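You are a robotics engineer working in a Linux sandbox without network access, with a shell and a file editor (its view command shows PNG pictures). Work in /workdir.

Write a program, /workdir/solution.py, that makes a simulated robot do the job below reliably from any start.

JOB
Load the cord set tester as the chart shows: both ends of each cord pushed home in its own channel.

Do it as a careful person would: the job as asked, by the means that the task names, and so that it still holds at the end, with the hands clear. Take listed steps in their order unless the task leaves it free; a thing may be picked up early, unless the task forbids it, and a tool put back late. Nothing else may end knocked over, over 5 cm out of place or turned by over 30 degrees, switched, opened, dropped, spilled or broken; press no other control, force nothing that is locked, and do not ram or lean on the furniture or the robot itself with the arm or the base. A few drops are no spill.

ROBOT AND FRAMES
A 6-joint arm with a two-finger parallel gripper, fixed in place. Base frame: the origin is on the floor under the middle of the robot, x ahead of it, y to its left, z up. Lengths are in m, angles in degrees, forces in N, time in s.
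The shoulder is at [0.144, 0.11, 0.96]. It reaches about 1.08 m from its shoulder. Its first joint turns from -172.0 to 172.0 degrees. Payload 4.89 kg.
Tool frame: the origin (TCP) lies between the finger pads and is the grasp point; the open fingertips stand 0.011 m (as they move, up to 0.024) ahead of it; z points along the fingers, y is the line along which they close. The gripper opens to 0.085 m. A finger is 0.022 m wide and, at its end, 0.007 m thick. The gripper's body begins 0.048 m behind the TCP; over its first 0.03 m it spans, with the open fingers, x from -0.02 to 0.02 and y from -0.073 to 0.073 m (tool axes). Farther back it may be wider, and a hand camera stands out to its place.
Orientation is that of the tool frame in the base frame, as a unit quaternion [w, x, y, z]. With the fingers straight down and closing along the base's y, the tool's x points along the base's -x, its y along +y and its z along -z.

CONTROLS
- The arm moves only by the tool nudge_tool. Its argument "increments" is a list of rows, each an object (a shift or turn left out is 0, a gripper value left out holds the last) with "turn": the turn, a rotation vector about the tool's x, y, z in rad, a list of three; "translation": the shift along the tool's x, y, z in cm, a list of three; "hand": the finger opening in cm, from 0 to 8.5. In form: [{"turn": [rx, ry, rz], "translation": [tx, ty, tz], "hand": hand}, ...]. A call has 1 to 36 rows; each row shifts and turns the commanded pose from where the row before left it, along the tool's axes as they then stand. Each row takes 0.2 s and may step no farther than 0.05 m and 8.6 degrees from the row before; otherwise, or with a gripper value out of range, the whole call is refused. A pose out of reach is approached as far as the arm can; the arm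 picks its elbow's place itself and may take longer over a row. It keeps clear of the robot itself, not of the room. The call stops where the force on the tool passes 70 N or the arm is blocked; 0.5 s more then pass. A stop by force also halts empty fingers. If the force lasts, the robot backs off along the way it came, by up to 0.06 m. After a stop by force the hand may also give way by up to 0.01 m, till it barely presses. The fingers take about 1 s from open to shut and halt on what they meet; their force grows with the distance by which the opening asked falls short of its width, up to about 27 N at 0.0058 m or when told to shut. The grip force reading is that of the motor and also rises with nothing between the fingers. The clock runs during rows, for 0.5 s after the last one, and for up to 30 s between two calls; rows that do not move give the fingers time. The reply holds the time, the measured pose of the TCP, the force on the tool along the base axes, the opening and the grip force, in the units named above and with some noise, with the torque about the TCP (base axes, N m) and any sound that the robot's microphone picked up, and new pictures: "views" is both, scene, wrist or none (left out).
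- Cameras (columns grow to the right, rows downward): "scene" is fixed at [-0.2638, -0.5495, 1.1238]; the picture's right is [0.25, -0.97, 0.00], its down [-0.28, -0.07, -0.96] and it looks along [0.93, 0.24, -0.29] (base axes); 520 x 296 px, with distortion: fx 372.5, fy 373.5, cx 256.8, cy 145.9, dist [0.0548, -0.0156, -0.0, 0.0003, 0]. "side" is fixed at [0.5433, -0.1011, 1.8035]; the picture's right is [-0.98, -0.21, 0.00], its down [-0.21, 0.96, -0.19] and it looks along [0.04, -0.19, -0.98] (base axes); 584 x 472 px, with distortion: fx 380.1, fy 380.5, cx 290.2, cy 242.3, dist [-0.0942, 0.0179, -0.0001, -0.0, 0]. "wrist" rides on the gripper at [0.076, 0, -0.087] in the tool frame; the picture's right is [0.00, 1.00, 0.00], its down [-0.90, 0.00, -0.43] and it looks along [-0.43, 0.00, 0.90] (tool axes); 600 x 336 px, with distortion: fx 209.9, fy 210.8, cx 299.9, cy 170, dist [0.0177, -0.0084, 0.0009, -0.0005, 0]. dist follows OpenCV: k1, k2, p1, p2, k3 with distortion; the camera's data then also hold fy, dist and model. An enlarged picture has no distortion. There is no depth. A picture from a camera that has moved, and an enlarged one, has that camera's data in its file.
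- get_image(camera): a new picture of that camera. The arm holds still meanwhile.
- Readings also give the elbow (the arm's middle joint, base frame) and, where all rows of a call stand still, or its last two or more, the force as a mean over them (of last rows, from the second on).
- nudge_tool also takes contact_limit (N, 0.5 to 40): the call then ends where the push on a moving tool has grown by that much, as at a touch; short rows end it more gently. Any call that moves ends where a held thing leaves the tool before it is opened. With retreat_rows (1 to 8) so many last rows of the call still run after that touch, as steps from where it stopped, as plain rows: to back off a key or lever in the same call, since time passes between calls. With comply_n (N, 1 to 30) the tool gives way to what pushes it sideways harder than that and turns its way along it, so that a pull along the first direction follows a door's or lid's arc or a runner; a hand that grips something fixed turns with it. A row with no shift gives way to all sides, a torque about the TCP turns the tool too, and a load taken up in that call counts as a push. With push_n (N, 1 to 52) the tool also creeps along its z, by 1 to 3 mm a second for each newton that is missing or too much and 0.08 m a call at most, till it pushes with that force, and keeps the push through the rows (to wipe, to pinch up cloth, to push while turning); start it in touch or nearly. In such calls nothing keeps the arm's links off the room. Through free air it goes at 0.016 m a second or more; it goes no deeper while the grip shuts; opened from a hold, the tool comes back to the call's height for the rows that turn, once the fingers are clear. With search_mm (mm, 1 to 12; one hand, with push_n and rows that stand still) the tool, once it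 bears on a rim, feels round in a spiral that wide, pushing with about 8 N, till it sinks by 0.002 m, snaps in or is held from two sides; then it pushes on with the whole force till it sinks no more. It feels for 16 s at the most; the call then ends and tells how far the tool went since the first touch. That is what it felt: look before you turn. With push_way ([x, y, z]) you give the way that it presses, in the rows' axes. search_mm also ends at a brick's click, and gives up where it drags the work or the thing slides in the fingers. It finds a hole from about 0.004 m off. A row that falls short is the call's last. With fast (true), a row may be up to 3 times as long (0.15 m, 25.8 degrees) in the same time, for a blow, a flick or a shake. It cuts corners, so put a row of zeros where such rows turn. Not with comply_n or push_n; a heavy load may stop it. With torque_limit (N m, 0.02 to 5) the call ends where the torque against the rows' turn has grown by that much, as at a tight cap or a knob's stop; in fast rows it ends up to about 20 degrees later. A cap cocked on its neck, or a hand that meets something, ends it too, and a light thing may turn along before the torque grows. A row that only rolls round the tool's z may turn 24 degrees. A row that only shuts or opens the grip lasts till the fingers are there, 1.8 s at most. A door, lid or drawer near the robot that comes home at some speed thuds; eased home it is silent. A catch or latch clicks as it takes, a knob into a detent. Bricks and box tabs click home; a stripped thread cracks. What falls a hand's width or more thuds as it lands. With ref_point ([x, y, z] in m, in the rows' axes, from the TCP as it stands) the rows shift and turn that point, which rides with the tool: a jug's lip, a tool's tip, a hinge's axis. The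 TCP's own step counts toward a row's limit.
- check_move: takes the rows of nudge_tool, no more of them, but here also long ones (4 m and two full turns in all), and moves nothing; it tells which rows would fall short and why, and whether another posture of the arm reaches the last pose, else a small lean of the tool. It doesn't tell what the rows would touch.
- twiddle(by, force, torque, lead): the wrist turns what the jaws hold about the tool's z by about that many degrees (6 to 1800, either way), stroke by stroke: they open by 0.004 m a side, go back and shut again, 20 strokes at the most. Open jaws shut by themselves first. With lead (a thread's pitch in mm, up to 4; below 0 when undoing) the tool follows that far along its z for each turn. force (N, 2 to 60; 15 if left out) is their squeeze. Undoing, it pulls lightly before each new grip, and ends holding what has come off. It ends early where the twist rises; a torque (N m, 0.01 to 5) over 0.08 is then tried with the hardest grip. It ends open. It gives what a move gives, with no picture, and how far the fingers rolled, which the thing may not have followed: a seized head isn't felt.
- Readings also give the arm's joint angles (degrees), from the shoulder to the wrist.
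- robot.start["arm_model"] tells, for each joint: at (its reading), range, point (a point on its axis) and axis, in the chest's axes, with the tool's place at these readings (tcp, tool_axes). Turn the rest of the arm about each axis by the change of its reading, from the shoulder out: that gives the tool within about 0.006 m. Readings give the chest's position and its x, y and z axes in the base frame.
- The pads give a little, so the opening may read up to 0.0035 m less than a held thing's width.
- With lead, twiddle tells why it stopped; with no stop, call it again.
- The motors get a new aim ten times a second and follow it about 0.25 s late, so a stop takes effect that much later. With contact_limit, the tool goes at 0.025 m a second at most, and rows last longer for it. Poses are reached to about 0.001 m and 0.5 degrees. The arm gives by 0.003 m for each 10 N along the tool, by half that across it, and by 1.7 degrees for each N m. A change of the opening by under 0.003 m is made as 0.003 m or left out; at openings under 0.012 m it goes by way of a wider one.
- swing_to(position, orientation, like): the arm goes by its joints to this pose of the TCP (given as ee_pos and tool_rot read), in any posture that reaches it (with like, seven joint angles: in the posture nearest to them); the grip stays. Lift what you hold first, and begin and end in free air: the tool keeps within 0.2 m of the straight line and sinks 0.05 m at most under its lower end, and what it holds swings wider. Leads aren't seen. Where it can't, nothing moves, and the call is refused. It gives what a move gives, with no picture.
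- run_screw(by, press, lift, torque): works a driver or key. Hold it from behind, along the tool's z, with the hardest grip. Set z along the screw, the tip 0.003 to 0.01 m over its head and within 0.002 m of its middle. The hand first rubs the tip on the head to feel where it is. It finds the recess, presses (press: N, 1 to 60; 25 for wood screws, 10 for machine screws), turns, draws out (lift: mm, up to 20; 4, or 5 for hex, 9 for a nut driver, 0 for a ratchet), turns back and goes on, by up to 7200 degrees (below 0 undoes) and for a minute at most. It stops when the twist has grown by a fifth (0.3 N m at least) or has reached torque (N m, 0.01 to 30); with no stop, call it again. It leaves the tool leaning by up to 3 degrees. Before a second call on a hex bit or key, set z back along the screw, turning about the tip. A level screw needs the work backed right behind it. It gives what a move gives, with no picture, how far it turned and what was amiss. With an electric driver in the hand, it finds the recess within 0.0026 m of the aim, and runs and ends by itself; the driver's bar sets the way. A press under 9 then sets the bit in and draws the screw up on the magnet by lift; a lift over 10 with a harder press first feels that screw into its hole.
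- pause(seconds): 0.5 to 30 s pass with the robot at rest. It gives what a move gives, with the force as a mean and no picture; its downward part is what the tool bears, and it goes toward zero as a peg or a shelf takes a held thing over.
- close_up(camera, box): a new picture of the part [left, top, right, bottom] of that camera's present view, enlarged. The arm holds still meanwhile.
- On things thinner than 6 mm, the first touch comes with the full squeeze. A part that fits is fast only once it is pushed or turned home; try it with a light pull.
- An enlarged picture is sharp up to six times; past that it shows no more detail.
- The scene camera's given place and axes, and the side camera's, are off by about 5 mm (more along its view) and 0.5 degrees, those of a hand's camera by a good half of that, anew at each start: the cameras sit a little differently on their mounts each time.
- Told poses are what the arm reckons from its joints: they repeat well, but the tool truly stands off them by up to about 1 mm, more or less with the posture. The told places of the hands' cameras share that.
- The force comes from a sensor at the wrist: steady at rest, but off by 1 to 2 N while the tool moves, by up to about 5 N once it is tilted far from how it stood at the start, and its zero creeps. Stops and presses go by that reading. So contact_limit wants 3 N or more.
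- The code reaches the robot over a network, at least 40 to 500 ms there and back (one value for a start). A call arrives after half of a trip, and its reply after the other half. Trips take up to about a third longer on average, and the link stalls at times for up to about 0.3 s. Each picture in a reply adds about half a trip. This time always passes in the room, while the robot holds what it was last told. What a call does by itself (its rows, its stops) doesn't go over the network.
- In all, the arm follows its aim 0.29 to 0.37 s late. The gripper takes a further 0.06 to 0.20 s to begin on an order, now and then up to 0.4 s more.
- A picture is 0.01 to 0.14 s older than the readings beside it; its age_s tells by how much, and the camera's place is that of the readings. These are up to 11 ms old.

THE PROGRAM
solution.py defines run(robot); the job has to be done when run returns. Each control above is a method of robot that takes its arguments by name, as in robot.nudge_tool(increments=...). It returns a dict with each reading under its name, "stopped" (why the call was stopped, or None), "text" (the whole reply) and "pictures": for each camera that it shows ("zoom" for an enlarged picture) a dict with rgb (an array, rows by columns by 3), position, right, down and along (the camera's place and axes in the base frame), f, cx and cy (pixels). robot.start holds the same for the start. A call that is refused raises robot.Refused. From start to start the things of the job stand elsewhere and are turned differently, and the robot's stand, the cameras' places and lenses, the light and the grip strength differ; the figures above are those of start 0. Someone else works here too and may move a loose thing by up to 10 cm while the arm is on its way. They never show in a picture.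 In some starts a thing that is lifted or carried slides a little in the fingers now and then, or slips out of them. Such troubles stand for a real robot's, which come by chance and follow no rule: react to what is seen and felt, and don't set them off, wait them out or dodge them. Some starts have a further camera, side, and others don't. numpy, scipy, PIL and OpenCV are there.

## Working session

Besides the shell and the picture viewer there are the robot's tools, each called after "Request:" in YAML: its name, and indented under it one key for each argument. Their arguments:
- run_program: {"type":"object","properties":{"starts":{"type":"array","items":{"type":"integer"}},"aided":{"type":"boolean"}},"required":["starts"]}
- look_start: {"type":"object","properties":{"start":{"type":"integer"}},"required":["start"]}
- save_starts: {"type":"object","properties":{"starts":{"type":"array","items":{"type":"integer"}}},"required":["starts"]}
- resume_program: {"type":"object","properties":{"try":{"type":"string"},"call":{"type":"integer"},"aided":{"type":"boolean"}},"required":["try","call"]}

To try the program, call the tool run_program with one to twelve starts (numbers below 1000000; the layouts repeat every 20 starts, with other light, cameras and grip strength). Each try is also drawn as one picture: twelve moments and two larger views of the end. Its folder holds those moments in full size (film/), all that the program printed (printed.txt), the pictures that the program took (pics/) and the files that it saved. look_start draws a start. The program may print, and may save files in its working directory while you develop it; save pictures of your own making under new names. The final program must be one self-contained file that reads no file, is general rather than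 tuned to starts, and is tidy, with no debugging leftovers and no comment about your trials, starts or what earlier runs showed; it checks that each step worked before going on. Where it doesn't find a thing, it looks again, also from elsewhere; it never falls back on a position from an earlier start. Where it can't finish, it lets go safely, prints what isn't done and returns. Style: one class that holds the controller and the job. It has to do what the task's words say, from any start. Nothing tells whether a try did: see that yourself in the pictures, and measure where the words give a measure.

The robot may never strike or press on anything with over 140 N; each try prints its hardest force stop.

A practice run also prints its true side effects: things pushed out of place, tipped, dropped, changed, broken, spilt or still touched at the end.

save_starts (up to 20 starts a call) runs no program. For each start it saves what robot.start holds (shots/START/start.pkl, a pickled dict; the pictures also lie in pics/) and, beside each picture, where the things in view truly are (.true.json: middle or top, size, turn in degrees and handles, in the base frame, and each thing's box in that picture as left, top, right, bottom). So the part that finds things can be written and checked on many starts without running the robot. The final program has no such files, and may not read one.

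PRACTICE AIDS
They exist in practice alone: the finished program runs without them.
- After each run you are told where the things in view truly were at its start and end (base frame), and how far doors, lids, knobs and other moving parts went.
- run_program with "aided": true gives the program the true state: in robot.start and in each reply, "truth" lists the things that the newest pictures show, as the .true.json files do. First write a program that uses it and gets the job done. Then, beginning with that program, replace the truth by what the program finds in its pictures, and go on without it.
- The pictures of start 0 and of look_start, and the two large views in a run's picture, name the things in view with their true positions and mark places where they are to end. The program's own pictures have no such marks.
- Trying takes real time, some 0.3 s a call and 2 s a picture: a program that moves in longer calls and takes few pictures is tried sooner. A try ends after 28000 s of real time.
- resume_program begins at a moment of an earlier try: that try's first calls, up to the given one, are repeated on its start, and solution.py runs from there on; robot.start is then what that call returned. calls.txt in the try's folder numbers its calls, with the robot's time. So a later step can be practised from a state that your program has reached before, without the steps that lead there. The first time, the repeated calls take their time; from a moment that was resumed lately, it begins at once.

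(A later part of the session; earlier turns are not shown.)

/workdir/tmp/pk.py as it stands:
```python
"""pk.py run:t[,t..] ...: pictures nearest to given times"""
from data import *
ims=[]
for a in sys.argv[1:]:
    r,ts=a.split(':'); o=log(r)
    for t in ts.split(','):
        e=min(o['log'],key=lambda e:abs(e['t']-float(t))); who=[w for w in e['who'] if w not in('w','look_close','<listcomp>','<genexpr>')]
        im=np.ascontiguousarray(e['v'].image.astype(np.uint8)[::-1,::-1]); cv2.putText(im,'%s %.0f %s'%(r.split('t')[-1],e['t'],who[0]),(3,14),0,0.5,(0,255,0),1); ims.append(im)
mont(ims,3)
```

Request:
run_program:
  starts: [100,101,103,104,105,106,107,108,109,110,114,119]

```text
start 100: the program ran to its end; ended at 561 s after 308 calls; force stops 0; side effects: none; picture: runs/016_start100/film.png
truly, at the start (base frame, m): white cord middle [0.51, -0.268, 0.744]; white plug middle [0.612, -0.317, 0.749], turned -124.0 degrees; white connector middle [0.572, -0.362, 0.748], turned -132.0 degrees; orange cord middle [0.454, -0.36, 0.744]; orange plug middle [0.533, -0.44, 0.749], turned -149.0 degrees; orange connector middle [0.481, -0.469, 0.748], turned -157.0 degrees; black cord middle [0.647, -0.02, 0.742]; black plug middle [0.755, -0.054, 0.749], turned -115.0 degrees; black connector middle [0.722, -0.105, 0.748], turned -123.0 degrees; red cord middle [0.303, -0.486, 0.744]; red plug middle [0.409, -0.524, 0.749], turned -116.0 degrees; red connector middle [0.374, -0.573, 0.748], turned -124.0 degrees; yellow cord middle [0.663, -0.182, 0.744]; yellow plug middle [0.745, -0.261, 0.749], turned -150.0 degrees; yellow connector middle [0.693, -0.291, 0.748], turned -158.0 degrees
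truly, at the end (base frame, m): white cord middle [0.786, -0.127, 0.76]; white plug middle [0.877, -0.187, 0.78], turned -135.0 degrees; white connector middle [0.837, -0.226, 0.779], turned -135.0 degrees; orange cord middle [0.691, -0.222, 0.759]; orange plug middle [0.788, -0.275, 0.78], turned -135.0 degrees; orange connector middle [0.749, -0.314, 0.78], turned -135.0 degrees; black cord middle [0.61, -0.304, 0.764]; black plug middle [0.7, -0.363, 0.78], turned -135.0 degrees; black connector middle [0.66, -0.403, 0.78], turned -135.0 degrees; red cord middle [0.522, -0.392, 0.76]; red plug middle [0.612, -0.452, 0.78], turned -135.0 degrees; red connector middle [0.572, -0.491, 0.78], turned -135.0 degrees; yellow cord middle [0.423, -0.49, 0.761]; yellow plug middle [0.523, -0.54, 0.78], turned -135.0 degrees; yellow connector middle [0.483, -0.579, 0.78], turned -135.0 degrees; loading chart middle [0.85, -0.664, 0.873], turned -135.0 degrees
All cords are plugged in.

start 101: the program ran to its end; ended at 596 s after 337 calls; force stops 0; side effects: none; picture: runs/016_start101/film.png
truly, at the start (base frame, m): white cord middle [0.425, -0.362, 0.744]; white plug middle [0.508, -0.438, 0.749], turned -141.0 degrees; white connector middle [0.457, -0.47, 0.748], turned -149.0 degrees; orange cord middle [0.291, -0.506, 0.744]; orange plug middle [0.404, -0.512, 0.749], turned -107.0 degrees; orange connector middle [0.385, -0.569, 0.748], turned -115.0 degrees; black cord middle [0.626, -0.096, 0.744]; black plug middle [0.689, -0.19, 0.749], turned -153.0 degrees; black connector middle [0.632, -0.209, 0.748], turned -161.0 degrees; red cord middle [0.236, -0.605, 0.744]; red plug middle [0.319, -0.681, 0.749], turned -139.0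 degrees; red connector middle [0.268, -0.713, 0.748], turned -146.0 degrees; yellow cord middle [0.485, -0.277, 0.744]; yellow plug middle [0.592, -0.313, 0.749], turned -125.0 degrees; yellow connector middle [0.559, -0.363, 0.748], turned -133.0 degrees
truly, at the end (base frame, m): white cord middle [0.679, -0.234, 0.76]; white plug middle [0.771, -0.293, 0.78], turned -135.0 degrees; white connector middle [0.731, -0.332, 0.78], turned -135.0 degrees; orange cord middle [0.585, -0.328, 0.761]; orange plug middle [0.682, -0.381, 0.78], turned -135.0 degrees; orange connector middle [0.642, -0.42, 0.78], turned -135.0 degrees; black cord middle [0.504, -0.41, 0.76]; black plug middle [0.594, -0.469, 0.78], turned -135.0 degrees; black connector middle [0.554, -0.509, 0.78], turned -135.0 degrees; red cord middle [0.416, -0.498, 0.76]; red plug middle [0.506, -0.558, 0.78], turned -135.0 degrees; red connector middle [0.466, -0.597, 0.78], turned -135.0 degrees; yellow cord middle [0.317, -0.596, 0.76]; yellow plug middle [0.417, -0.646, 0.78], turned -135.0 degrees; yellow connector middle [0.377, -0.686, 0.78], turned -135.0 degrees; loading chart middle [0.698, -0.745, 0.873], turned -138.0 degrees
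All cords are plugged in.

start 103: the program ran to its end; ended at 660 s after 313 calls; force stops 0; side effects: none; picture: runs/016_start103/film.png
truly, at the start (base frame, m): white cord middle [0.455, -0.219, 0.744]; white plug middle [0.568, -0.224, 0.749], turned -101.0 degrees; white connector middle [0.549, -0.281, 0.748], turned -109.0 degrees; orange cord middle [0.355, -0.275, 0.744]; orange plug middle [0.455, -0.326, 0.749], turned -131.0 degrees; orange connector middle [0.415, -0.37, 0.748], turned -139.0 degrees; black cord middle [0.615, 0.017, 0.744]; black plug middle [0.728, 0.008, 0.749], turned -102.0 degrees; black connector middle [0.706, -0.049, 0.748], turned -110.0 degrees; red cord middle [0.233, -0.479, 0.744]; red plug middle [0.344, -0.498, 0.749], turned -106.0 degrees; red connector middle [0.319, -0.552, 0.748], turned -114.0 degrees; yellow cord middle [0.573, -0.073, 0.744]; yellow plug middle [0.676, -0.119, 0.749], turned -131.0 degrees; yellow connector middle [0.638, -0.165, 0.748], turned -139.0 degrees
truly, at the end (base frame, m): white cord middle [0.715, -0.057, 0.76]; white plug middle [0.806, -0.116, 0.78], turned -135.0 degrees; white connector middle [0.766, -0.155, 0.78], turned -135.0 degrees; orange cord middle [0.62, -0.152, 0.761]; orange plug middle [0.718, -0.204, 0.78], turned -135.0 degrees; orange connector middle [0.678, -0.244, 0.78], turned -135.0 degrees; black cord middle [0.538, -0.233, 0.761]; black plug middle [0.629, -0.293, 0.78], turned -135.0 degrees; black connector middle [0.589, -0.332, 0.78], turned -135.0 degrees; red cord middle [0.452, -0.321, 0.76]; red plug middle [0.541, -0.381, 0.78], turned -135.0 degrees; red connector middle [0.501, -0.42, 0.78], turned -135.0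 degrees; yellow cord middle [0.353, -0.419, 0.761]; yellow plug middle [0.453, -0.469, 0.78], turned -135.0 degrees; yellow connector middle [0.413, -0.509, 0.78], turned -135.0 degrees
All cords are plugged in.

start 104: the program ran to its end; ended at 629 s after 320 calls; force stops 0; side effects: none; picture: runs/016_start104/film.png
truly, at the start (base frame, m): white cord middle [0.549, -0.204, 0.744]; white plug middle [0.613, -0.297, 0.749], turned -154.0 degrees; white connector middle [0.556, -0.316, 0.748], turned -162.0 degrees; orange cord middle [0.384, -0.32, 0.744]; orange plug middle [0.448, -0.414, 0.749], turned -160.0 degrees; orange connector middle [0.391, -0.433, 0.748], turned -168.0 degrees; black cord middle [0.676, -0.01, 0.744]; black plug middle [0.745, -0.099, 0.749], turned -150.0 degrees; black connector middle [0.69, -0.121, 0.748], turned -157.0 degrees; red cord middle [0.328, -0.425, 0.744]; red plug middle [0.382, -0.523, 0.749], turned -157.0 degrees; red connector middle [0.324, -0.537, 0.748], turned -165.0 degrees; yellow cord middle [0.628, -0.14, 0.744]; yellow plug middle [0.706, -0.222, 0.749], turned -153.0 degrees; yellow connector middle [0.653, -0.25, 0.748], turned -161.0 degrees
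truly, at the end (base frame, m): white cord middle [0.715, -0.128, 0.761]; white plug middle [0.806, -0.186, 0.78], turned -135.0 degrees; white connector middle [0.766, -0.226, 0.78], turned -135.0 degrees; orange cord middle [0.62, -0.221, 0.76]; orange plug middle [0.718, -0.275, 0.78], turned -135.0 degrees; orange connector middle [0.678, -0.314, 0.779], turned -135.0 degrees; black cord middle [0.539, -0.304, 0.76]; black plug middle [0.629, -0.363, 0.78], turned -135.0 degrees; black connector middle [0.589, -0.403, 0.78], turned -135.0 degrees; red cord middle [0.452, -0.391, 0.76]; red plug middle [0.541, -0.452, 0.78], turned -135.0 degrees; red connector middle [0.501, -0.491, 0.779], turned -135.0 degrees; yellow cord middle [0.353, -0.489, 0.761]; yellow plug middle [0.453, -0.54, 0.78], turned -135.0 degrees; yellow connector middle [0.413, -0.58, 0.78], turned -135.0 degrees; loading chart middle [0.812, -0.599, 0.873], turned -127.0 degrees
All cords are plugged in.

start 105: the program ran to its end; ended at 562 s after 322 calls; force stops 0; side effects: none; picture: runs/016_start105/film.png
truly, at the start (base frame, m): white cord middle [0.537, -0.268, 0.744]; white plug middle [0.626, -0.336, 0.749], turned -136.0 degrees; white connector middle [0.578, -0.372, 0.748], turned -144.0 degrees; orange cord middle [0.411, -0.429, 0.744]; orange plug middle [0.495, -0.459, 0.749], turned -97.0 degrees; orange connector middle [0.487, -0.519, 0.748], turned -105.0 degrees; black cord middle [0.797, -0.047, 0.744]; black plug middle [0.878, -0.126, 0.749], turned -142.0 degrees; black connector middle [0.826, -0.156, 0.748], turned -150.0 degrees; red cord middle [0.32, -0.379, 0.743]; red plug middle [0.37, -0.481, 0.749], turned -160.0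 degrees; red connector middle [0.31, -0.491, 0.748], turned -168.0 degrees; yellow cord middle [0.705, -0.136, 0.744]; yellow plug middle [0.757, -0.236, 0.749], turned -169.0 degrees; yellow connector middle [0.698, -0.248, 0.748], turned -177.0 degrees
truly, at the end (base frame, m): white cord middle [0.75, -0.163, 0.761]; white plug middle [0.842, -0.222, 0.78], turned -135.0 degrees; white connector middle [0.802, -0.261, 0.78], turned -135.0 degrees; orange cord middle [0.7, -0.238, 0.761]; orange plug middle [0.753, -0.31, 0.78], turned -136.0 degrees; orange connector middle [0.713, -0.349, 0.78], turned -135.0 degrees; black cord middle [0.574, -0.339, 0.76]; black plug middle [0.665, -0.399, 0.78], turned -135.0 degrees; black connector middle [0.625, -0.438, 0.78], turned -135.0 degrees; red cord middle [0.487, -0.427, 0.768]; red plug middle [0.576, -0.487, 0.78], turned -135.0 degrees; red connector middle [0.536, -0.526, 0.78], turned -135.0 degrees; yellow cord middle [0.388, -0.525, 0.761]; yellow plug middle [0.488, -0.575, 0.78], turned -135.0 degrees; yellow connector middle [0.448, -0.615, 0.78], turned -135.0 degrees; loading chart middle [0.834, -0.645, 0.873], turned -141.0 degrees
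All cords are plugged in.

start 106: the program ran to its end; ended at 661 s after 308 calls; force stops 0; side effects: none; picture: runs/016_start106/film.png
truly, at the start (base frame, m): white cord middle [0.362, -0.273, 0.744]; white plug middle [0.452, -0.342, 0.749], turned -136.0 degrees; white connector middle [0.404, -0.378, 0.748], turned -144.0 degrees; orange cord middle [0.31, -0.393, 0.744]; orange plug middle [0.397, -0.466, 0.749], turned -144.0 degrees; orange connector middle [0.347, -0.5, 0.748], turned -152.0 degrees; black cord middle [0.597, -0.1, 0.744]; black plug middle [0.68, -0.176, 0.749], turned -140.0 degrees; black connector middle [0.629, -0.208, 0.748], turned -148.0 degrees; red cord middle [0.128, -0.438, 0.743]; red plug middle [0.218, -0.506, 0.749], turned -133.0 degrees; red connector middle [0.17, -0.542, 0.748], turned -141.0 degrees; yellow cord middle [0.433, -0.155, 0.744]; yellow plug middle [0.52, -0.227, 0.749], turned -146.0 degrees; yellow connector middle [0.47, -0.261, 0.748], turned -154.0 degrees
truly, at the end (base frame, m): white cord middle [0.608, -0.163, 0.761]; white plug middle [0.7, -0.222, 0.78], turned -135.0 degrees; white connector middle [0.66, -0.261, 0.78], turned -135.0 degrees; orange cord middle [0.514, -0.258, 0.761]; orange plug middle [0.612, -0.31, 0.78], turned -135.0 degrees; orange connector middle [0.572, -0.35, 0.78], turned -135.0 degrees; black cord middle [0.433, -0.339, 0.762]; black plug middle [0.523, -0.399, 0.78], turned -135.0 degrees; black connector middle [0.483, -0.438, 0.78], turned -135.0 degrees; red cord middle [0.348, -0.43, 0.776]; red plug middle [0.435, -0.487, 0.78], turned -135.0 degrees; red connector middle [0.395, -0.527, 0.78], turned -135.0 degrees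; yellow cord middle [0.246, -0.525, 0.761]; yellow plug middle [0.346, -0.576, 0.78], turned -135.0 degrees; yellow connector middle [0.307, -0.615, 0.78], turned -135.0 degrees
All cords are plugged in.

start 107: the program ran to its end; ended at 561 s after 307 calls; force stops 0; side effects: none; picture: runs/016_start107/film.png
truly, at the start (base frame, m): white cord middle [0.532, -0.261, 0.745]; white plug middle [0.632, -0.315, 0.749], turned -127.0 degrees; white connector middle [0.59, -0.359, 0.748], turned -134.0 degrees; orange cord middle [0.39, -0.361, 0.744]; orange plug middle [0.496, -0.401, 0.749], turned -125.0 degrees; orange connector middle [0.461, -0.45, 0.748], turned -133.0 degrees; black cord middle [0.715, -0.117, 0.744]; black plug middle [0.813, -0.173, 0.749], turned -127.0 degrees; black connector middle [0.769, -0.215, 0.748], turned -135.0 degrees; red cord middle [0.327, -0.501, 0.744]; red plug middle [0.439, -0.516, 0.749], turned -104.0 degrees; red connector middle [0.415, -0.571, 0.748], turned -112.0 degrees; yellow cord middle [0.609, -0.24, 0.744]; yellow plug middle [0.722, -0.241, 0.749], turned -107.0 degrees; yellow connector middle [0.706, -0.299, 0.748], turned -115.0 degrees
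truly, at the end (base frame, m): white cord middle [0.75, -0.163, 0.761]; white plug middle [0.841, -0.222, 0.78], turned -135.0 degrees; white connector middle [0.802, -0.261, 0.78], turned -135.0 degrees; orange cord middle [0.655, -0.258, 0.761]; orange plug middle [0.753, -0.31, 0.78], turned -135.0 degrees; orange connector middle [0.713, -0.35, 0.78], turned -135.0 degrees; black cord middle [0.574, -0.339, 0.762]; black plug middle [0.665, -0.399, 0.78], turned -135.0 degrees; black connector middle [0.625, -0.438, 0.78], turned -135.0 degrees; red cord middle [0.487, -0.427, 0.76]; red plug middle [0.576, -0.487, 0.78], turned -135.0 degrees; red connector middle [0.536, -0.527, 0.78], turned -135.0 degrees; yellow cord middle [0.388, -0.525, 0.761]; yellow plug middle [0.488, -0.576, 0.78], turned -135.0 degrees; yellow connector middle [0.448, -0.615, 0.78], turned -135.0 degrees
All cords are plugged in.

start 108: the program ran to its end; ended at 611 s after 308 calls; force stops 0; side effects: none; picture: runs/016_start108/film.png
truly, at the start (base frame, m): white cord middle [0.444, -0.297, 0.744]; white plug middle [0.557, -0.304, 0.749], turned -102.0 degrees; white connector middle [0.537, -0.361, 0.748], turned -110.0 degrees; orange cord middle [0.335, -0.396, 0.744]; orange plug middle [0.446, -0.404, 0.749], turned -102.0 degrees; orange connector middle [0.432, -0.463, 0.748], turned -110.0 degrees; black cord middle [0.67, -0.022, 0.744]; black plug middle [0.732, -0.116, 0.749], turned -154.0 degrees; black connector middle [0.675, -0.134, 0.748], turned -162.0 degrees; red cord middle [0.221, -0.417, 0.743]; red plug middle [0.331, -0.442, 0.749], turned -110.0 degrees; red connector middle [0.301, -0.495, 0.748], turned -118.0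 degrees; yellow cord middle [0.57, -0.194, 0.744]; yellow plug middle [0.669, -0.249, 0.749], turned -135.0 degrees; yellow connector middle [0.627, -0.291, 0.748], turned -143.0 degrees
truly, at the end (base frame, m): white cord middle [0.715, -0.128, 0.761]; white plug middle [0.806, -0.187, 0.78], turned -135.0 degrees; white connector middle [0.766, -0.226, 0.78], turned -135.0 degrees; orange cord middle [0.628, -0.212, 0.762]; orange plug middle [0.718, -0.275, 0.78], turned -135.0 degrees; orange connector middle [0.678, -0.314, 0.78], turned -135.0 degrees; black cord middle [0.539, -0.304, 0.761]; black plug middle [0.629, -0.363, 0.78], turned -135.0 degrees; black connector middle [0.589, -0.403, 0.78], turned -135.0 degrees; red cord middle [0.452, -0.392, 0.76]; red plug middle [0.541, -0.452, 0.78], turned -135.0 degrees; red connector middle [0.501, -0.491, 0.78], turned -135.0 degrees; yellow cord middle [0.353, -0.49, 0.761]; yellow plug middle [0.453, -0.54, 0.78], turned -135.0 degrees; yellow connector middle [0.413, -0.579, 0.78], turned -135.0 degrees; loading chart middle [0.796, -0.6, 0.873], turned -128.0 degrees
All cords are plugged in.

start 109: the program ran to its end; ended at 1498 s after 664 calls; force stops 0; side effects: none; picture: runs/016_start109/film.png
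truly, at the start (base frame, m): white cord middle [0.369, -0.348, 0.745]; white plug middle [0.457, -0.415, 0.749], turned -134.0 degrees; white connector middle [0.411, -0.454, 0.748], turned -144.0 degrees; orange cord middle [0.276, -0.453, 0.744]; orange plug middle [0.357, -0.532, 0.749], turned -148.0 degrees; orange connector middle [0.305, -0.562, 0.748], turned -156.0 degrees; black cord middle [0.544, -0.106, 0.744]; black plug middle [0.637, -0.171, 0.749], turned -132.0 degrees; black connector middle [0.59, -0.209, 0.748], turned -140.0 degrees; red cord middle [0.159, -0.547, 0.744]; red plug middle [0.255, -0.605, 0.749], turned -128.0 degrees; red connector middle [0.211, -0.646, 0.748], turned -136.0 degrees; yellow cord middle [0.424, -0.272, 0.746]; yellow plug middle [0.54, -0.303, 0.749], turned -122.0 degrees; yellow connector middle [0.499, -0.346, 0.748], turned -125.0 degrees
truly, at the end (base frame, m): white cord middle [0.609, -0.234, 0.76]; white plug middle [0.7, -0.293, 0.78], turned -135.0 degrees; white connector middle [0.66, -0.332, 0.78], turned -135.0 degrees; orange cord middle [0.514, -0.329, 0.761]; orange plug middle [0.612, -0.381, 0.78], turned -135.0 degrees; orange connector middle [0.572, -0.421, 0.78], turned -135.0 degrees; black cord middle [0.434, -0.41, 0.77]; black plug middle [0.523, -0.47, 0.78], turned -135.0 degrees; black connector middle [0.483, -0.509, 0.78], turned -135.0 degrees; red cord middle [0.345, -0.498, 0.76]; red plug middle [0.435, -0.558, 0.78], turned -135.0 degrees; red connector middle [0.395, -0.597, 0.78], turned -135.0 degrees; yellow cord middle [0.229, -0.521, 0.769]; yellow plug middle [0.148, -0.593, 0.752], turned 11.0 degrees; yellow connector middle [0.166, -0.604, 0.752], turned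 -131.0 degrees
Not plugged in: yellow plug, yellow connector

start 110: the program ran to its end; ended at 559 s after 321 calls; force stops 0; side effects: none; picture: runs/016_start110/film.png
truly, at the start (base frame, m): white cord middle [0.427, -0.349, 0.744]; white plug middle [0.51, -0.426, 0.749], turned -141.0 degrees; white connector middle [0.458, -0.457, 0.748], turned -149.0 degrees; orange cord middle [0.276, -0.473, 0.744]; orange plug middle [0.384, -0.51, 0.749], turned -123.0 degrees; orange connector middle [0.349, -0.559, 0.748], turned -131.0 degrees; black cord middle [0.707, -0.096, 0.744]; black plug middle [0.781, -0.181, 0.749], turned -146.0 degrees; black connector middle [0.727, -0.207, 0.748], turned -154.0 degrees; red cord middle [0.161, -0.548, 0.744]; red plug middle [0.273, -0.56, 0.749], turned -103.0 degrees; red connector middle [0.251, -0.616, 0.748], turned -111.0 degrees; yellow cord middle [0.505, -0.172, 0.744]; yellow plug middle [0.587, -0.251, 0.749], turned -150.0 degrees; yellow connector middle [0.535, -0.281, 0.748], turned -158.0 degrees
truly, at the end (base frame, m): white cord middle [0.644, -0.198, 0.762]; white plug middle [0.735, -0.257, 0.78], turned -135.0 degrees; white connector middle [0.696, -0.296, 0.78], turned -135.0 degrees; orange cord middle [0.549, -0.293, 0.761]; orange plug middle [0.647, -0.346, 0.78], turned -135.0 degrees; orange connector middle [0.607, -0.385, 0.78], turned -135.0 degrees; black cord middle [0.468, -0.375, 0.76]; black plug middle [0.559, -0.434, 0.78], turned -135.0 degrees; black connector middle [0.519, -0.473, 0.78], turned -135.0 degrees; red cord middle [0.381, -0.462, 0.76]; red plug middle [0.47, -0.522, 0.78], turned -135.0 degrees; red connector middle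 [0.43, -0.562, 0.78], turned -135.0 degrees; yellow cord middle [0.282, -0.56, 0.761]; yellow plug middle [0.382, -0.611, 0.78], turned -135.0 degrees; yellow connector middle [0.342, -0.65, 0.78], turned -135.0 degrees; loading chart middle [0.726, -0.697, 0.873], turned -133.0 degrees
All cords are plugged in.

start 114: the program ran to its end; ended at 566 s after 319 calls; force stops 0; side effects: none; picture: runs/016_start114/film.png
truly, at the start (base frame, m): white cord middle [0.647, -0.269, 0.744]; white plug middle [0.731, -0.344, 0.749], turned -142.0 degrees; white connector middle [0.68, -0.376, 0.748], turned -148.0 degrees; orange cord middle [0.513, -0.396, 0.744]; orange plug middle [0.623, -0.42, 0.749], turned -117.0 degrees; orange connector middle [0.595, -0.473, 0.748], turned -125.0 degrees; black cord middle [0.732, -0.076, 0.744]; black plug middle [0.834, -0.125, 0.749], turned -123.0 degrees; black connector middle [0.793, -0.17, 0.748], turned -131.0 degrees; red cord middle [0.365, -0.429, 0.744]; red plug middle [0.45, -0.503, 0.749], turned -138.0 degrees; red connector middle [0.399, -0.536, 0.748], turned -146.0 degrees; yellow cord middle [0.657, -0.181, 0.745]; yellow plug middle [0.76, -0.223, 0.749], turned -128.0 degrees; yellow connector middle [0.729, -0.27, 0.748], turned -137.0 degrees
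truly, at the end (base frame, m): white cord middle [0.82, -0.163, 0.76]; white plug middle [0.912, -0.222, 0.779], turned -135.0 degrees; white connector middle [0.872, -0.261, 0.78], turned -135.0 degrees; orange cord middle [0.726, -0.257, 0.761]; orange plug middle [0.824, -0.31, 0.78], turned -135.0 degrees; orange connector middle [0.784, -0.35, 0.78], turned -135.0 degrees; black cord middle [0.645, -0.339, 0.761]; black plug middle [0.735, -0.399, 0.78], turned -135.0 degrees; black connector middle [0.696, -0.438, 0.78], turned -135.0 degrees; red cord middle [0.557, -0.427, 0.761]; red plug middle [0.647, -0.487, 0.78], turned -135.0 degrees; red connector middle [0.607, -0.526, 0.78], turned -135.0 degrees; yellow cord middle [0.459, -0.525, 0.761]; yellow plug middle [0.559, -0.575, 0.78], turned -135.0 degrees; yellow connector middle [0.519, -0.615, 0.78], turned -135.0 degrees; loading chart middle [0.841, -0.662, 0.873], turned -135.0 degrees
All cords are plugged in.

start 119: the program ran to its end; ended at 607 s after 334 calls; force stops 0; side effects: none; picture: runs/016_start119/film.png
truly, at the start (base frame, m): white cord middle [0.432, -0.356, 0.744]; white plug middle [0.541, -0.387, 0.749], turned -114.0 degrees; white connector middle [0.509, -0.438, 0.748], turned -122.0 degrees; orange cord middle [0.373, -0.462, 0.744]; orange plug middle [0.474, -0.514, 0.749], turned -132.0 degrees; orange connector middle [0.433, -0.558, 0.748], turned -140.0 degrees; black cord middle [0.607, -0.202, 0.745]; black plug middle [0.721, -0.19, 0.749], turned -91.0 degrees; black connector middle [0.707, -0.249, 0.748], turned -99.0 degrees; red cord middle [0.209, -0.562, 0.744]; red plug middle [0.312, -0.608, 0.749], turned -120.0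 degrees; red connector middle [0.273, -0.654, 0.748], turned -128.0 degrees; yellow cord middle [0.575, -0.24, 0.745]; yellow plug middle [0.653, -0.322, 0.749], turned -152.0 degrees; yellow connector middle [0.599, -0.35, 0.748], turned -160.0 degrees
truly, at the end (base frame, m): white cord middle [0.679, -0.234, 0.76]; white plug middle [0.771, -0.293, 0.78], turned -135.0 degrees; white connector middle [0.731, -0.332, 0.78], turned -135.0 degrees; orange cord middle [0.584, -0.329, 0.761]; orange plug middle [0.682, -0.381, 0.78], turned -135.0 degrees; orange connector middle [0.642, -0.42, 0.78], turned -135.0 degrees; black cord middle [0.501, -0.412, 0.762]; black plug middle [0.594, -0.469, 0.78], turned -135.0 degrees; black connector middle [0.554, -0.509, 0.78], turned -135.0 degrees; red cord middle [0.417, -0.497, 0.76]; red plug middle [0.506, -0.558, 0.78], turned -135.0 degrees; red connector middle [0.466, -0.597, 0.78], turned -135.0 degrees; yellow cord middle [0.317, -0.595, 0.761]; yellow plug middle [0.417, -0.646, 0.78], turned -135.0 degrees; yellow connector middle [0.377, -0.686, 0.78], turned -135.0 degrees
All cords are plugged in.
```

```bash
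cd /workdir; python3 tmp/seq.py 016 | cut -c1-700
```

```text
016_start100 | 34:w-0.36 | 75:o0.443 | 114:r0.125 + + | 200:y0.25 + + | 287:o-0.12 + + | 380:b0.0 + + | 469:w-0.25 + +
016_start101 | 36:b-0.49 | 77:w-0.25 + + | 161:o-0.36 | 201:r0.125 + + | 284:y0.25 + + | 369:o-0.12 + fail440 + | 478:b0.0 fail525 + +
016_start103 | 44:w-0.43 | 92:b0.0 + + | 192:o-0.29 | 238:r0.125 + + | 344:y0.25 + + | 444:o-0.12 + + | 542:w-0.25 + +
016_start104 | 41:w-0.45 | 85:b0.0 + + | 179:o-0.30 | 225:r0.125 + + | 316:y0.25 + + | 410:o-0.12 fail455 + + | 522:w-0.25 + +
016_start105 | 33:w0.403 | 74:b0.0 + + | 158:o-0.39 | 199:r0.125 + + | 280:y0.25 + + | 363:o-0.12 + + | 449:w-0.25 + p-13 fail516 +
016_start106 | 44:w-0.43 | 91:b0.0 + + | 194:w-0.25 + + | 294:o-0.42 | 340:r0.125 + + | 443:y0.25 + + | 545:o-0.12 + +
016_start107 | 36:w-0.40 | 79:r0.448 | 117:y0.25 + + | 207:o-0.12 + + | 293:b0.0 + + | 381:w-0.25 + + | 464:r0.125 + +
016_start108 | 40:w-0.44 | 85:o0.418 | 126:r0.125 + + | 220:y0.25 + + | 315:o-0.12 + + | 414:b0.0 + + | 507:w-0.25 + +
016_start109 | 38:w-0.44 | 83:b0.0 + + | 177:o0.424 | 218:r0.125 + + | 309:y0.25 noloop | 327:y0.25 noloop | 381:STRETCH-y | 390:w-0.25 + + | 482:y0.25 noloop | 507:y0.25 noloop | 566:STRETCH-y | 583:o-0.12 + + | 720:STRETCH-y | 776:STRETCH-y | 785:y0.25 noloop | 801:y0.25 noloop | 854:STRETCH-y | 910:STRETCH-y | 965:STRETCH-y | 1021:STRETCH-y | 1030:y0.25 noloop | 1047:y0.25 noloop | 1089:STRETCH-y | 1098:y0.25 noloop | 1115:y0.25 noloop | 1158:STRETCH-y | 1167:y0.25 noloop | 1182:y0.25 noloop | 1220:STRETCH-y | 1234:y0.25 noloop | 1296:STRETCH-y | 1305:y0.25 noloop | 1321:y0.25 noloop | 1360:STRETCH-y | 1370:y0.25 noloop | 1386:y0.25 noloop | 1430:STRETCH-y | 1439:y0.25 noloop | 1457:y0.25
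016_start110 | 33:w-0.48 | 74:b0.0 + + | 161:o-0.31 | 203:r0.125 + fail266 + | 302:y0.25 + + | 386:o-0.12 + + | 466:w-0.25 + +
016_start114 | 35:o0.418 | 75:r0.125 + fail142 + | 179:y0.25 + + | 266:w-0.15 | 302:b0.0 + + | 388:w-0.25 + + | 469:o-0.12 + +
016_start119 | 36:w-0.44 | 79:b0.0 nolane114 unplug121 | 129:b0.0 + + | 213:o0.428 | 252:r0.125 + + | 338:y0.25 + + | 425:w-0.25 + + | 510:o-0.12 + +
```

```bash
cd /workdir && awk '/^t(30[0-9]|3[1-9][0-9]) |t3[0-9][0-9] stop/' runs/016_start109/log.txt | cut -c1-120| sed 's/\s\+/ /g'; cd tmp; python3 pk.py 016_start109:35,305,316,333,350,386,480,490,530,580,1090,1490
```

```text
t309 survey -> [['white', 'orange', 'yellow'], ['white', 'orange', 'yellow']] 
t309 next_move -> ['yellow', 0.25] 
t316 take_loop -> None open 24.1
t316 carry ['yellow', 0.25] -> False 
t327 survey -> [['white', 'orange', 'yellow'], ['white', 'orange', 'yellow']] 
t327 next_move -> ['yellow', 0.25] 
t334 take_loop -> None open 23.8
t334 carry ['yellow', 0.25] -> False 
t345 survey -> [['white', 'orange', 'yellow'], ['white', 'orange', 'yellow']] 
t381 stretch_out ['yellow', array([-175.1, -113.7, 2.3])] -> None 
t390 survey -> [['white', 'orange', 'yellow'], ['white', 'orange', 'yellow']] 
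t390 next_move -> ['white', -0.25] 
```

View /workdir/tmp/show.png

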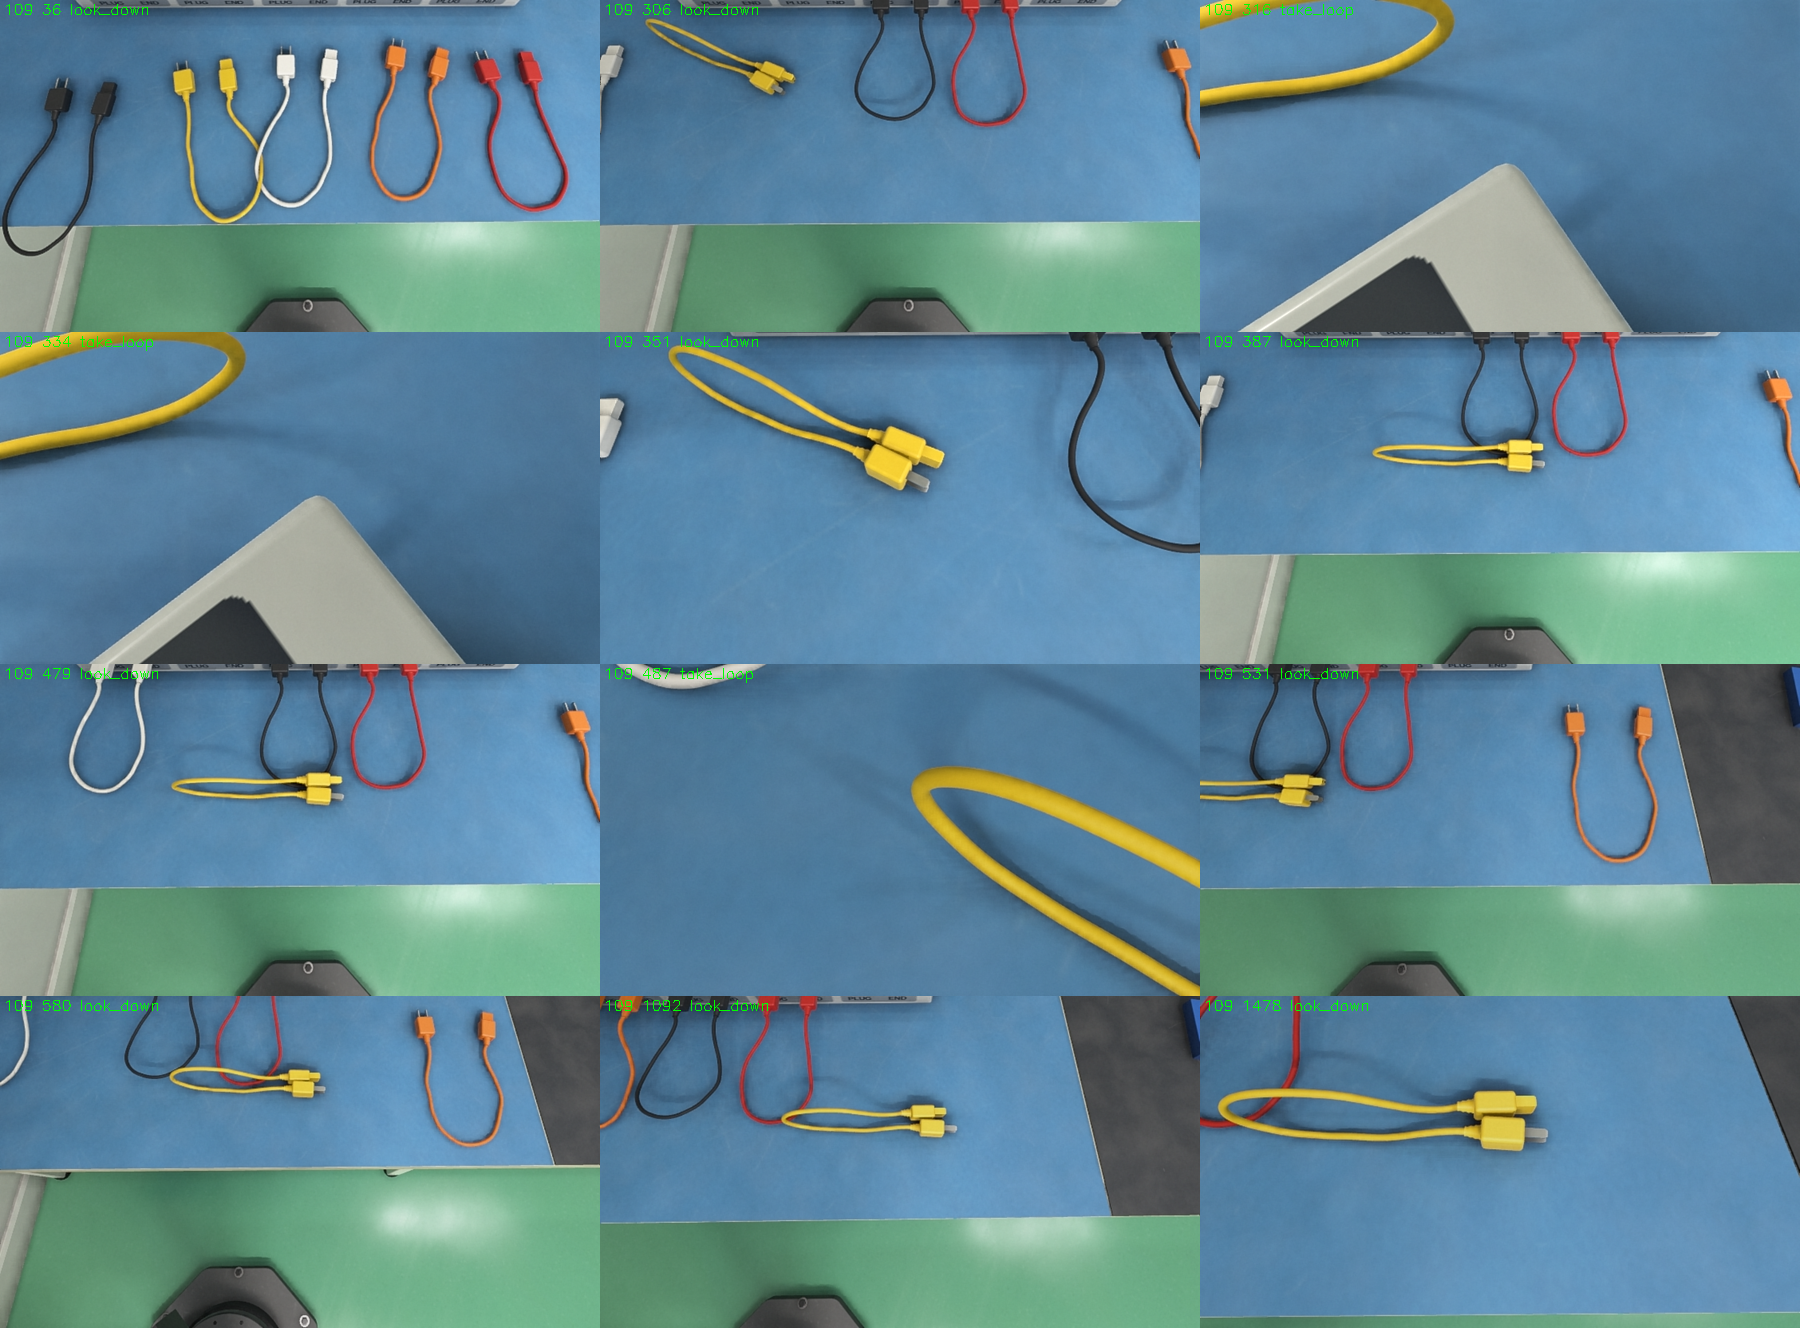

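```bash
cd /workdir && cat mk.sh && wc -l src/* && cat src/a_head.py
```

```text
#!/bin/bash
# mk.sh [final|drop|...]
cd /workdir
if [ "$1" = final ]; then cat src/a_head.py src/b_vision.py src/c_class.py src/t_final.py > solution.py
else cat src/a_head.py src/b_vision.py src/c_class.py src/t_debug.py ${1:+src/t_$1.py} > solution.py; fi
python3 -c "import ast;ast.parse(open('solution.py').read())"
  225 src/a_head.py
  311 src/b_vision.py
  579 src/c_class.py
   21 src/t_collect.py
   64 src/t_debug.py
   18 src/t_drop.py
    4 src/t_final.py
 1222 total
"""Load the cord set tester: both ends of every cord pushed home in the channel the chart names.

Once the tester is found, all geometry is in its frame: the origin is on the table under the middle
of its face, x runs to the right along the face, y into the tester and z up.
"""
import itertools
from types import SimpleNamespace

import cv2
import numpy as np
from scipy import ndimage
from scipy.optimize import least_squares
from scipy.sparse import coo_matrix
from scipy.sparse.csgraph import dijkstra
from scipy.spatial import cKDTree
from scipy.spatial.transform import Rotation

RIGHT, AHEAD, UP = np.eye(3)
TABLE_HEIGHT = 0.74
CELL = 0.001  # of the maps of the table

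# The tester.
TESTER_HALF, TESTER_DEPTH, TESTER_TOP = 0.3275, 0.12, 0.075
LANES = 0.125 * np.arange(-2, 3)
SOCKET_HEIGHT = 0.04
SEATED_GAP = 0.001  # the most that an end which is home may seem to stand out
SOCKET_OFFSET = {"plug": -0.028, "connector": 0.028}
SOCKET_MARKS = {  # dark rectangles: middle across, middle up, width, height
    "plug": [(-0.00635, 0.0, 0.0027, 0.0075), (0.00635, 0.0, 0.0027, 0.0075)],
    "connector": [(0.0, -0.0004, 0.0172, 0.0100)],
}

# The cords.
CORD_LENGTH, CORD_RADIUS = 0.345, 0.0023
END_SIZE = {"plug": np.array([0.024, 0.03, 0.018]), "connector": np.array([0.021, 0.03, 0.016])}
END_PINS = {  # middle across, size
    "plug": [(x, (0.0015, 0.0145, 0.00635)) for x in (-0.00635, 0.00635)],
    "connector": [(0.0, (0.016, 0.0135, 0.008))],
}
PARKED_SPAN = 0.117  # least distance between the middles of two cords laid side by side
SHADES = {  # colour, with the least and most light on it
    "white": ((243, 243, 242), 0.62, 1.2),
    "orange": ((250, 138, 56), 0.5, 1.2),
    "black": ((52, 54, 56), 0.2, 1.6),
    "red": ((215, 61, 58), 0.45, 1.25),
    "yellow": ((230, 196, 51), 0.5, 1.25),
    "table": ((85, 134, 180), 0.5, 1.35),
    "floor": ((102, 165, 133), 0.5, 1.4),
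    "sheen": ((165, 215, 185), 0.8, 1.25),
    "grey": ((125, 128, 132), 0.85, 1.05),
}
COLOURS = list(SHADES)[:5]
TABLE = list(SHADES).index("table")

# The hand.
CLEAR_ROWS = 195  # rows of the wrist picture that the open fingers leave free
WIDE_OPEN = 0.085
TRAVEL_HEIGHT = 0.13
LOOP_OPENING, LOOP_GRIP_HEIGHT = 0.024, 0.025
HANG, CARRY_HEIGHT = 0.229, 0.31  # how far a cord hangs below the tool, and the tool's height then
LONG_HANG = 0.41  # how far a cord hangs below the tool when it is held by an end
TOUCH_DOWN = 0.06  # how far from the tester a hanging cord's ends are set on the table
END_OPENING, END_GRIP_HEIGHT, END_LEAN = 0.038, 0.0268, np.radians(12)
STAND_OFF = 0.029  # from home to where a held end is checked before it goes in


def rotation(vector):
    return Rotation.from_rotvec(vector).as_matrix()


def direction(heading):
    """Level unit vector; heading 0 faces the tester and grows to the left."""
    return np.array([-np.sin(heading), np.cos(heading), 0.0])


def heading_of(vector):
    return np.arctan2(-vector[0], vector[1])


def wrap(angle):
    return (angle + np.pi) % (2 * np.pi) - np.pi


def tool_axes(heading, lean=0.0, roll=0.0):
    """Fingers down, camera facing `heading`, tips leaning forward and rolled about that heading."""
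    upright = np.column_stack([-AHEAD, -RIGHT, -UP])
    return rotation(heading * UP) @ rotation(roll * AHEAD) @ rotation(lean * RIGHT) @ upright


def clears_tester(pos, heading):
    """Whether half open fingers can come down to the table at that place."""
    half = 0.045 * np.abs(direction(heading + np.pi / 2)) + 0.013 * np.abs(direction(heading))
    return pos[1] + half[1] < -0.002 or abs(pos[0]) - half[0] > TESTER_HALF + 0.03


def project(view, points):
    local = (np.asarray(points) - view.pos) @ view.axes
    return local[..., :2] / np.maximum(local[..., 2:], 1e-3) * view.focal + view.centre


def back_project(view, pixels, height):
    """The points at that height which the pixels show."""
    flat = (np.asarray(pixels, float) - view.centre) / view.focal
    rays = np.concatenate([flat, np.ones_like(flat[..., :1])], -1) @ view.axes.T
    return view.pos + rays * (height - view.pos[2]) / rays[..., 2:]


def sample(image, pixels):
    """Image values at a two-dimensional array of pixels; NaN outside the picture."""
    pixels = np.clip(pixels, -9, 9999).astype(np.float32)
    return cv2.remap(image, pixels[..., 0], pixels[..., 1], cv2.INTER_LINEAR,
                     borderMode=cv2.BORDER_CONSTANT, borderValue=(np.nan,) * 4)


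def level_grid(xs, ys, height):
    x, y = np.meshgrid(xs, ys)
    return np.stack([x, y, np.full_like(x, height)], -1)


def shifted_camera(view, error):
    """The view with its camera moved by error[:3] and turned by error[3:], in its own axes."""
    return SimpleNamespace(**{**vars(view), "pos": view.pos + view.axes @ error[:3],
                              "axes": view.axes @ rotation(error[3:])})


def socket_outline(lane, kind):
    """Points on the rims of a socket's dark marks, with each rim's direction and outward normal."""
    middle = np.array([lane + SOCKET_OFFSET[kind], 0, SOCKET_HEIGHT])
    rim = []
    for x, z, width, height in SOCKET_MARKS[kind]:
        centre = middle + [x, 0, z]
        for side, t in itertools.product((-1, 1), np.linspace(-0.32, 0.32, 6)):
            rim.append((centre + [side * width / 2, 0, t * height], UP, side * RIGHT))
            rim.append((centre + [t * width, 0, side * height / 2], RIGHT, side * UP))
    return np.array(rim).transpose(1, 0, 2)


def find_edges(view, pixels, normals, reach, dark_inside):
    """Where an outline lies in the view, within `reach` pixels: its pixels, a mask of the clear ones, a score."""
    image = cv2.GaussianBlur(view.image, (0, 0), 0.9)

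    def contrast(places, width):
        step = np.nan_to_num(sample(image, places + width * normals) - sample(image, places - width * normals))
        return np.maximum(step.mean(-1), 0) if dark_inside else np.linalg.norm(step, axis=-1) / 3 ** 0.5

    span = np.arange(-reach, reach + 1)
    shifts = np.stack(np.meshgrid(span, span), -1).reshape(-1, 1, 2)
    scores = np.sqrt(contrast(pixels + shifts, 1.5)).mean(1)
    pixels = pixels + shifts[scores.argmax()]
    steps = np.arange(-3.5, 3.6, 0.25)
    slopes = contrast(pixels + steps[:, None, None] * normals, 0.5).T
    near = np.abs(steps - steps[slopes.argmax(1)][:, None]) < 2
    weights = np.maximum(slopes - 0.6 * slopes.max(1, keepdims=True), 0) * near + 1e-12
    offsets = weights @ steps / weights.sum(1)
    return pixels + offsets[:, None] * normals, (slopes.max(1) > 2.5) & (np.abs(offsets) < 3), scores.max()


def find_marks(view, outline, reach):
    """Where a socket's outline lies in the view: pixels, normals and a mask of the clear ones."""
    points, along, outward = outline
    pixels = project(view, points)
    normals = (project(view, points + 1e-4 * along) - pixels)[:, ::-1] * [1, -1]
    normals *= np.sign(np.sum(normals * (project(view, points + 1e-4 * outward) - pixels), 1))[:, None]
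    normals /= np.linalg.norm(normals, axis=1, keepdims=True)
    pixels, clear, _ = find_edges(view, pixels, normals, reach, True)
    return pixels, normals, clear


def level_shift(view, point, expected, found, normals, clear):
    """The level shift of a thing at `point` that takes its outline from where expected to where found, or None."""
    if clear.mean() < 0.55:
        return None
    gaps = np.sum((found - expected) * normals, 1)[clear]
    start = np.linalg.lstsq(normals[clear], gaps, rcond=None)[0]
    shift = least_squares(lambda x: normals[clear] @ x - gaps, start, loss="soft_l1", f_scale=0.7).x
    return back_project(view, project(view, point) + shift, point[2]) - point


def fit_sights(sights):
    """Error of the tester's place (shift, turn) and of the camera's mount from (view, outline) pairs, or None."""
    spread = np.array([1, 1, 0.0005, 1] + [0.003] * 3 + [0.005] * 3 + [0.00025] * 3 * len(sights))
    error = np.zeros(len(spread))

    def corrected(view, x, k):
        view = shifted_camera(view, x[4:10])
        back = rotation(-x[3] * UP)
        view.pos, view.axes = back @ (view.pos - x[:3] - x[10 + 3 * k:13 + 3 * k]), back @ view.axes
        return view

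    def misfit(x):
        errors = [np.sum((project(corrected(view, x, k), outline[0]) - pixels) * normals, 1) * clear / 0.7
                  for k, ((view, outline), (pixels, normals, clear)) in enumerate(zip(sights, marks))]
        return np.concatenate([*errors, x / spread])

    for _ in range(2):
        marks = [find_marks(corrected(view, error, k), outline, 70) for k, (view, outline) in enumerate(sights)]
        marks = [(pixels, normals, clear * (clear.mean() > 0.75)) for pixels, normals, clear in marks]
        fit = least_squares(misfit, error, loss="soft_l1", f_scale=2, x_scale=0.001)
        error = fit.x
    if sum(clear.any() for _, _, clear in marks) < 5 or np.percentile(np.abs(fit.fun), 80) > 2.5:
        return None
    return error[:10]


def match_tester(view, around, facing):
    """Best fit of the tester's top (a light strip with five dark plates): score, origin, heading."""
    cell = 0.004
    x, y = np.meshgrid(np.arange(-0.324, 0.325, cell), np.arange(0, 0.113, cell))
    off_lane = np.abs(x[..., None] - LANES).min(-1)
    template = 1 - 0.75 * ((off_lane < 0.0555) & (y > 0.006) & (y < 0.05))
    template += 0.3 * ((off_lane < 0.012) & (y > 0.01) & (y < 0.046))
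    template = cv2.GaussianBlur(template.astype(np.float32), (0, 0), 0.7)
    grid = level_grid(np.arange(-0.75, 0.75, cell), np.arange(-0.4, 0.5, cell), TESTER_TOP)
    red = np.ascontiguousarray(view.image[:CLEAR_ROWS, :, 0])

    def attempt(heading):
        turned = grid @ rotation(heading * UP).T + [around[0], around[1], 0]
        top = np.nan_to_num(sample(red, project(view, turned)), nan=float(np.median(red)))
        top += np.indices(top.shape).sum(0) % 2  # keeps blank areas from matching anything
        _, score, _, (col, row) = cv2.minMaxLoc(cv2.matchTemplate(top, template, cv2.TM_CCOEFF_NORMED))
        return score, turned[row, col + template.shape[1] // 2] * [1, 1, 0], heading

    best = max((attempt(facing + a) for a in np.radians(np.arange(-70, 71, 2))), key=lambda fit: fit[0])
    return max((attempt(best[2] + a) for a in np.radians(np.arange(-1.5, 1.6, 0.25))), key=lambda fit: fit[0])
```

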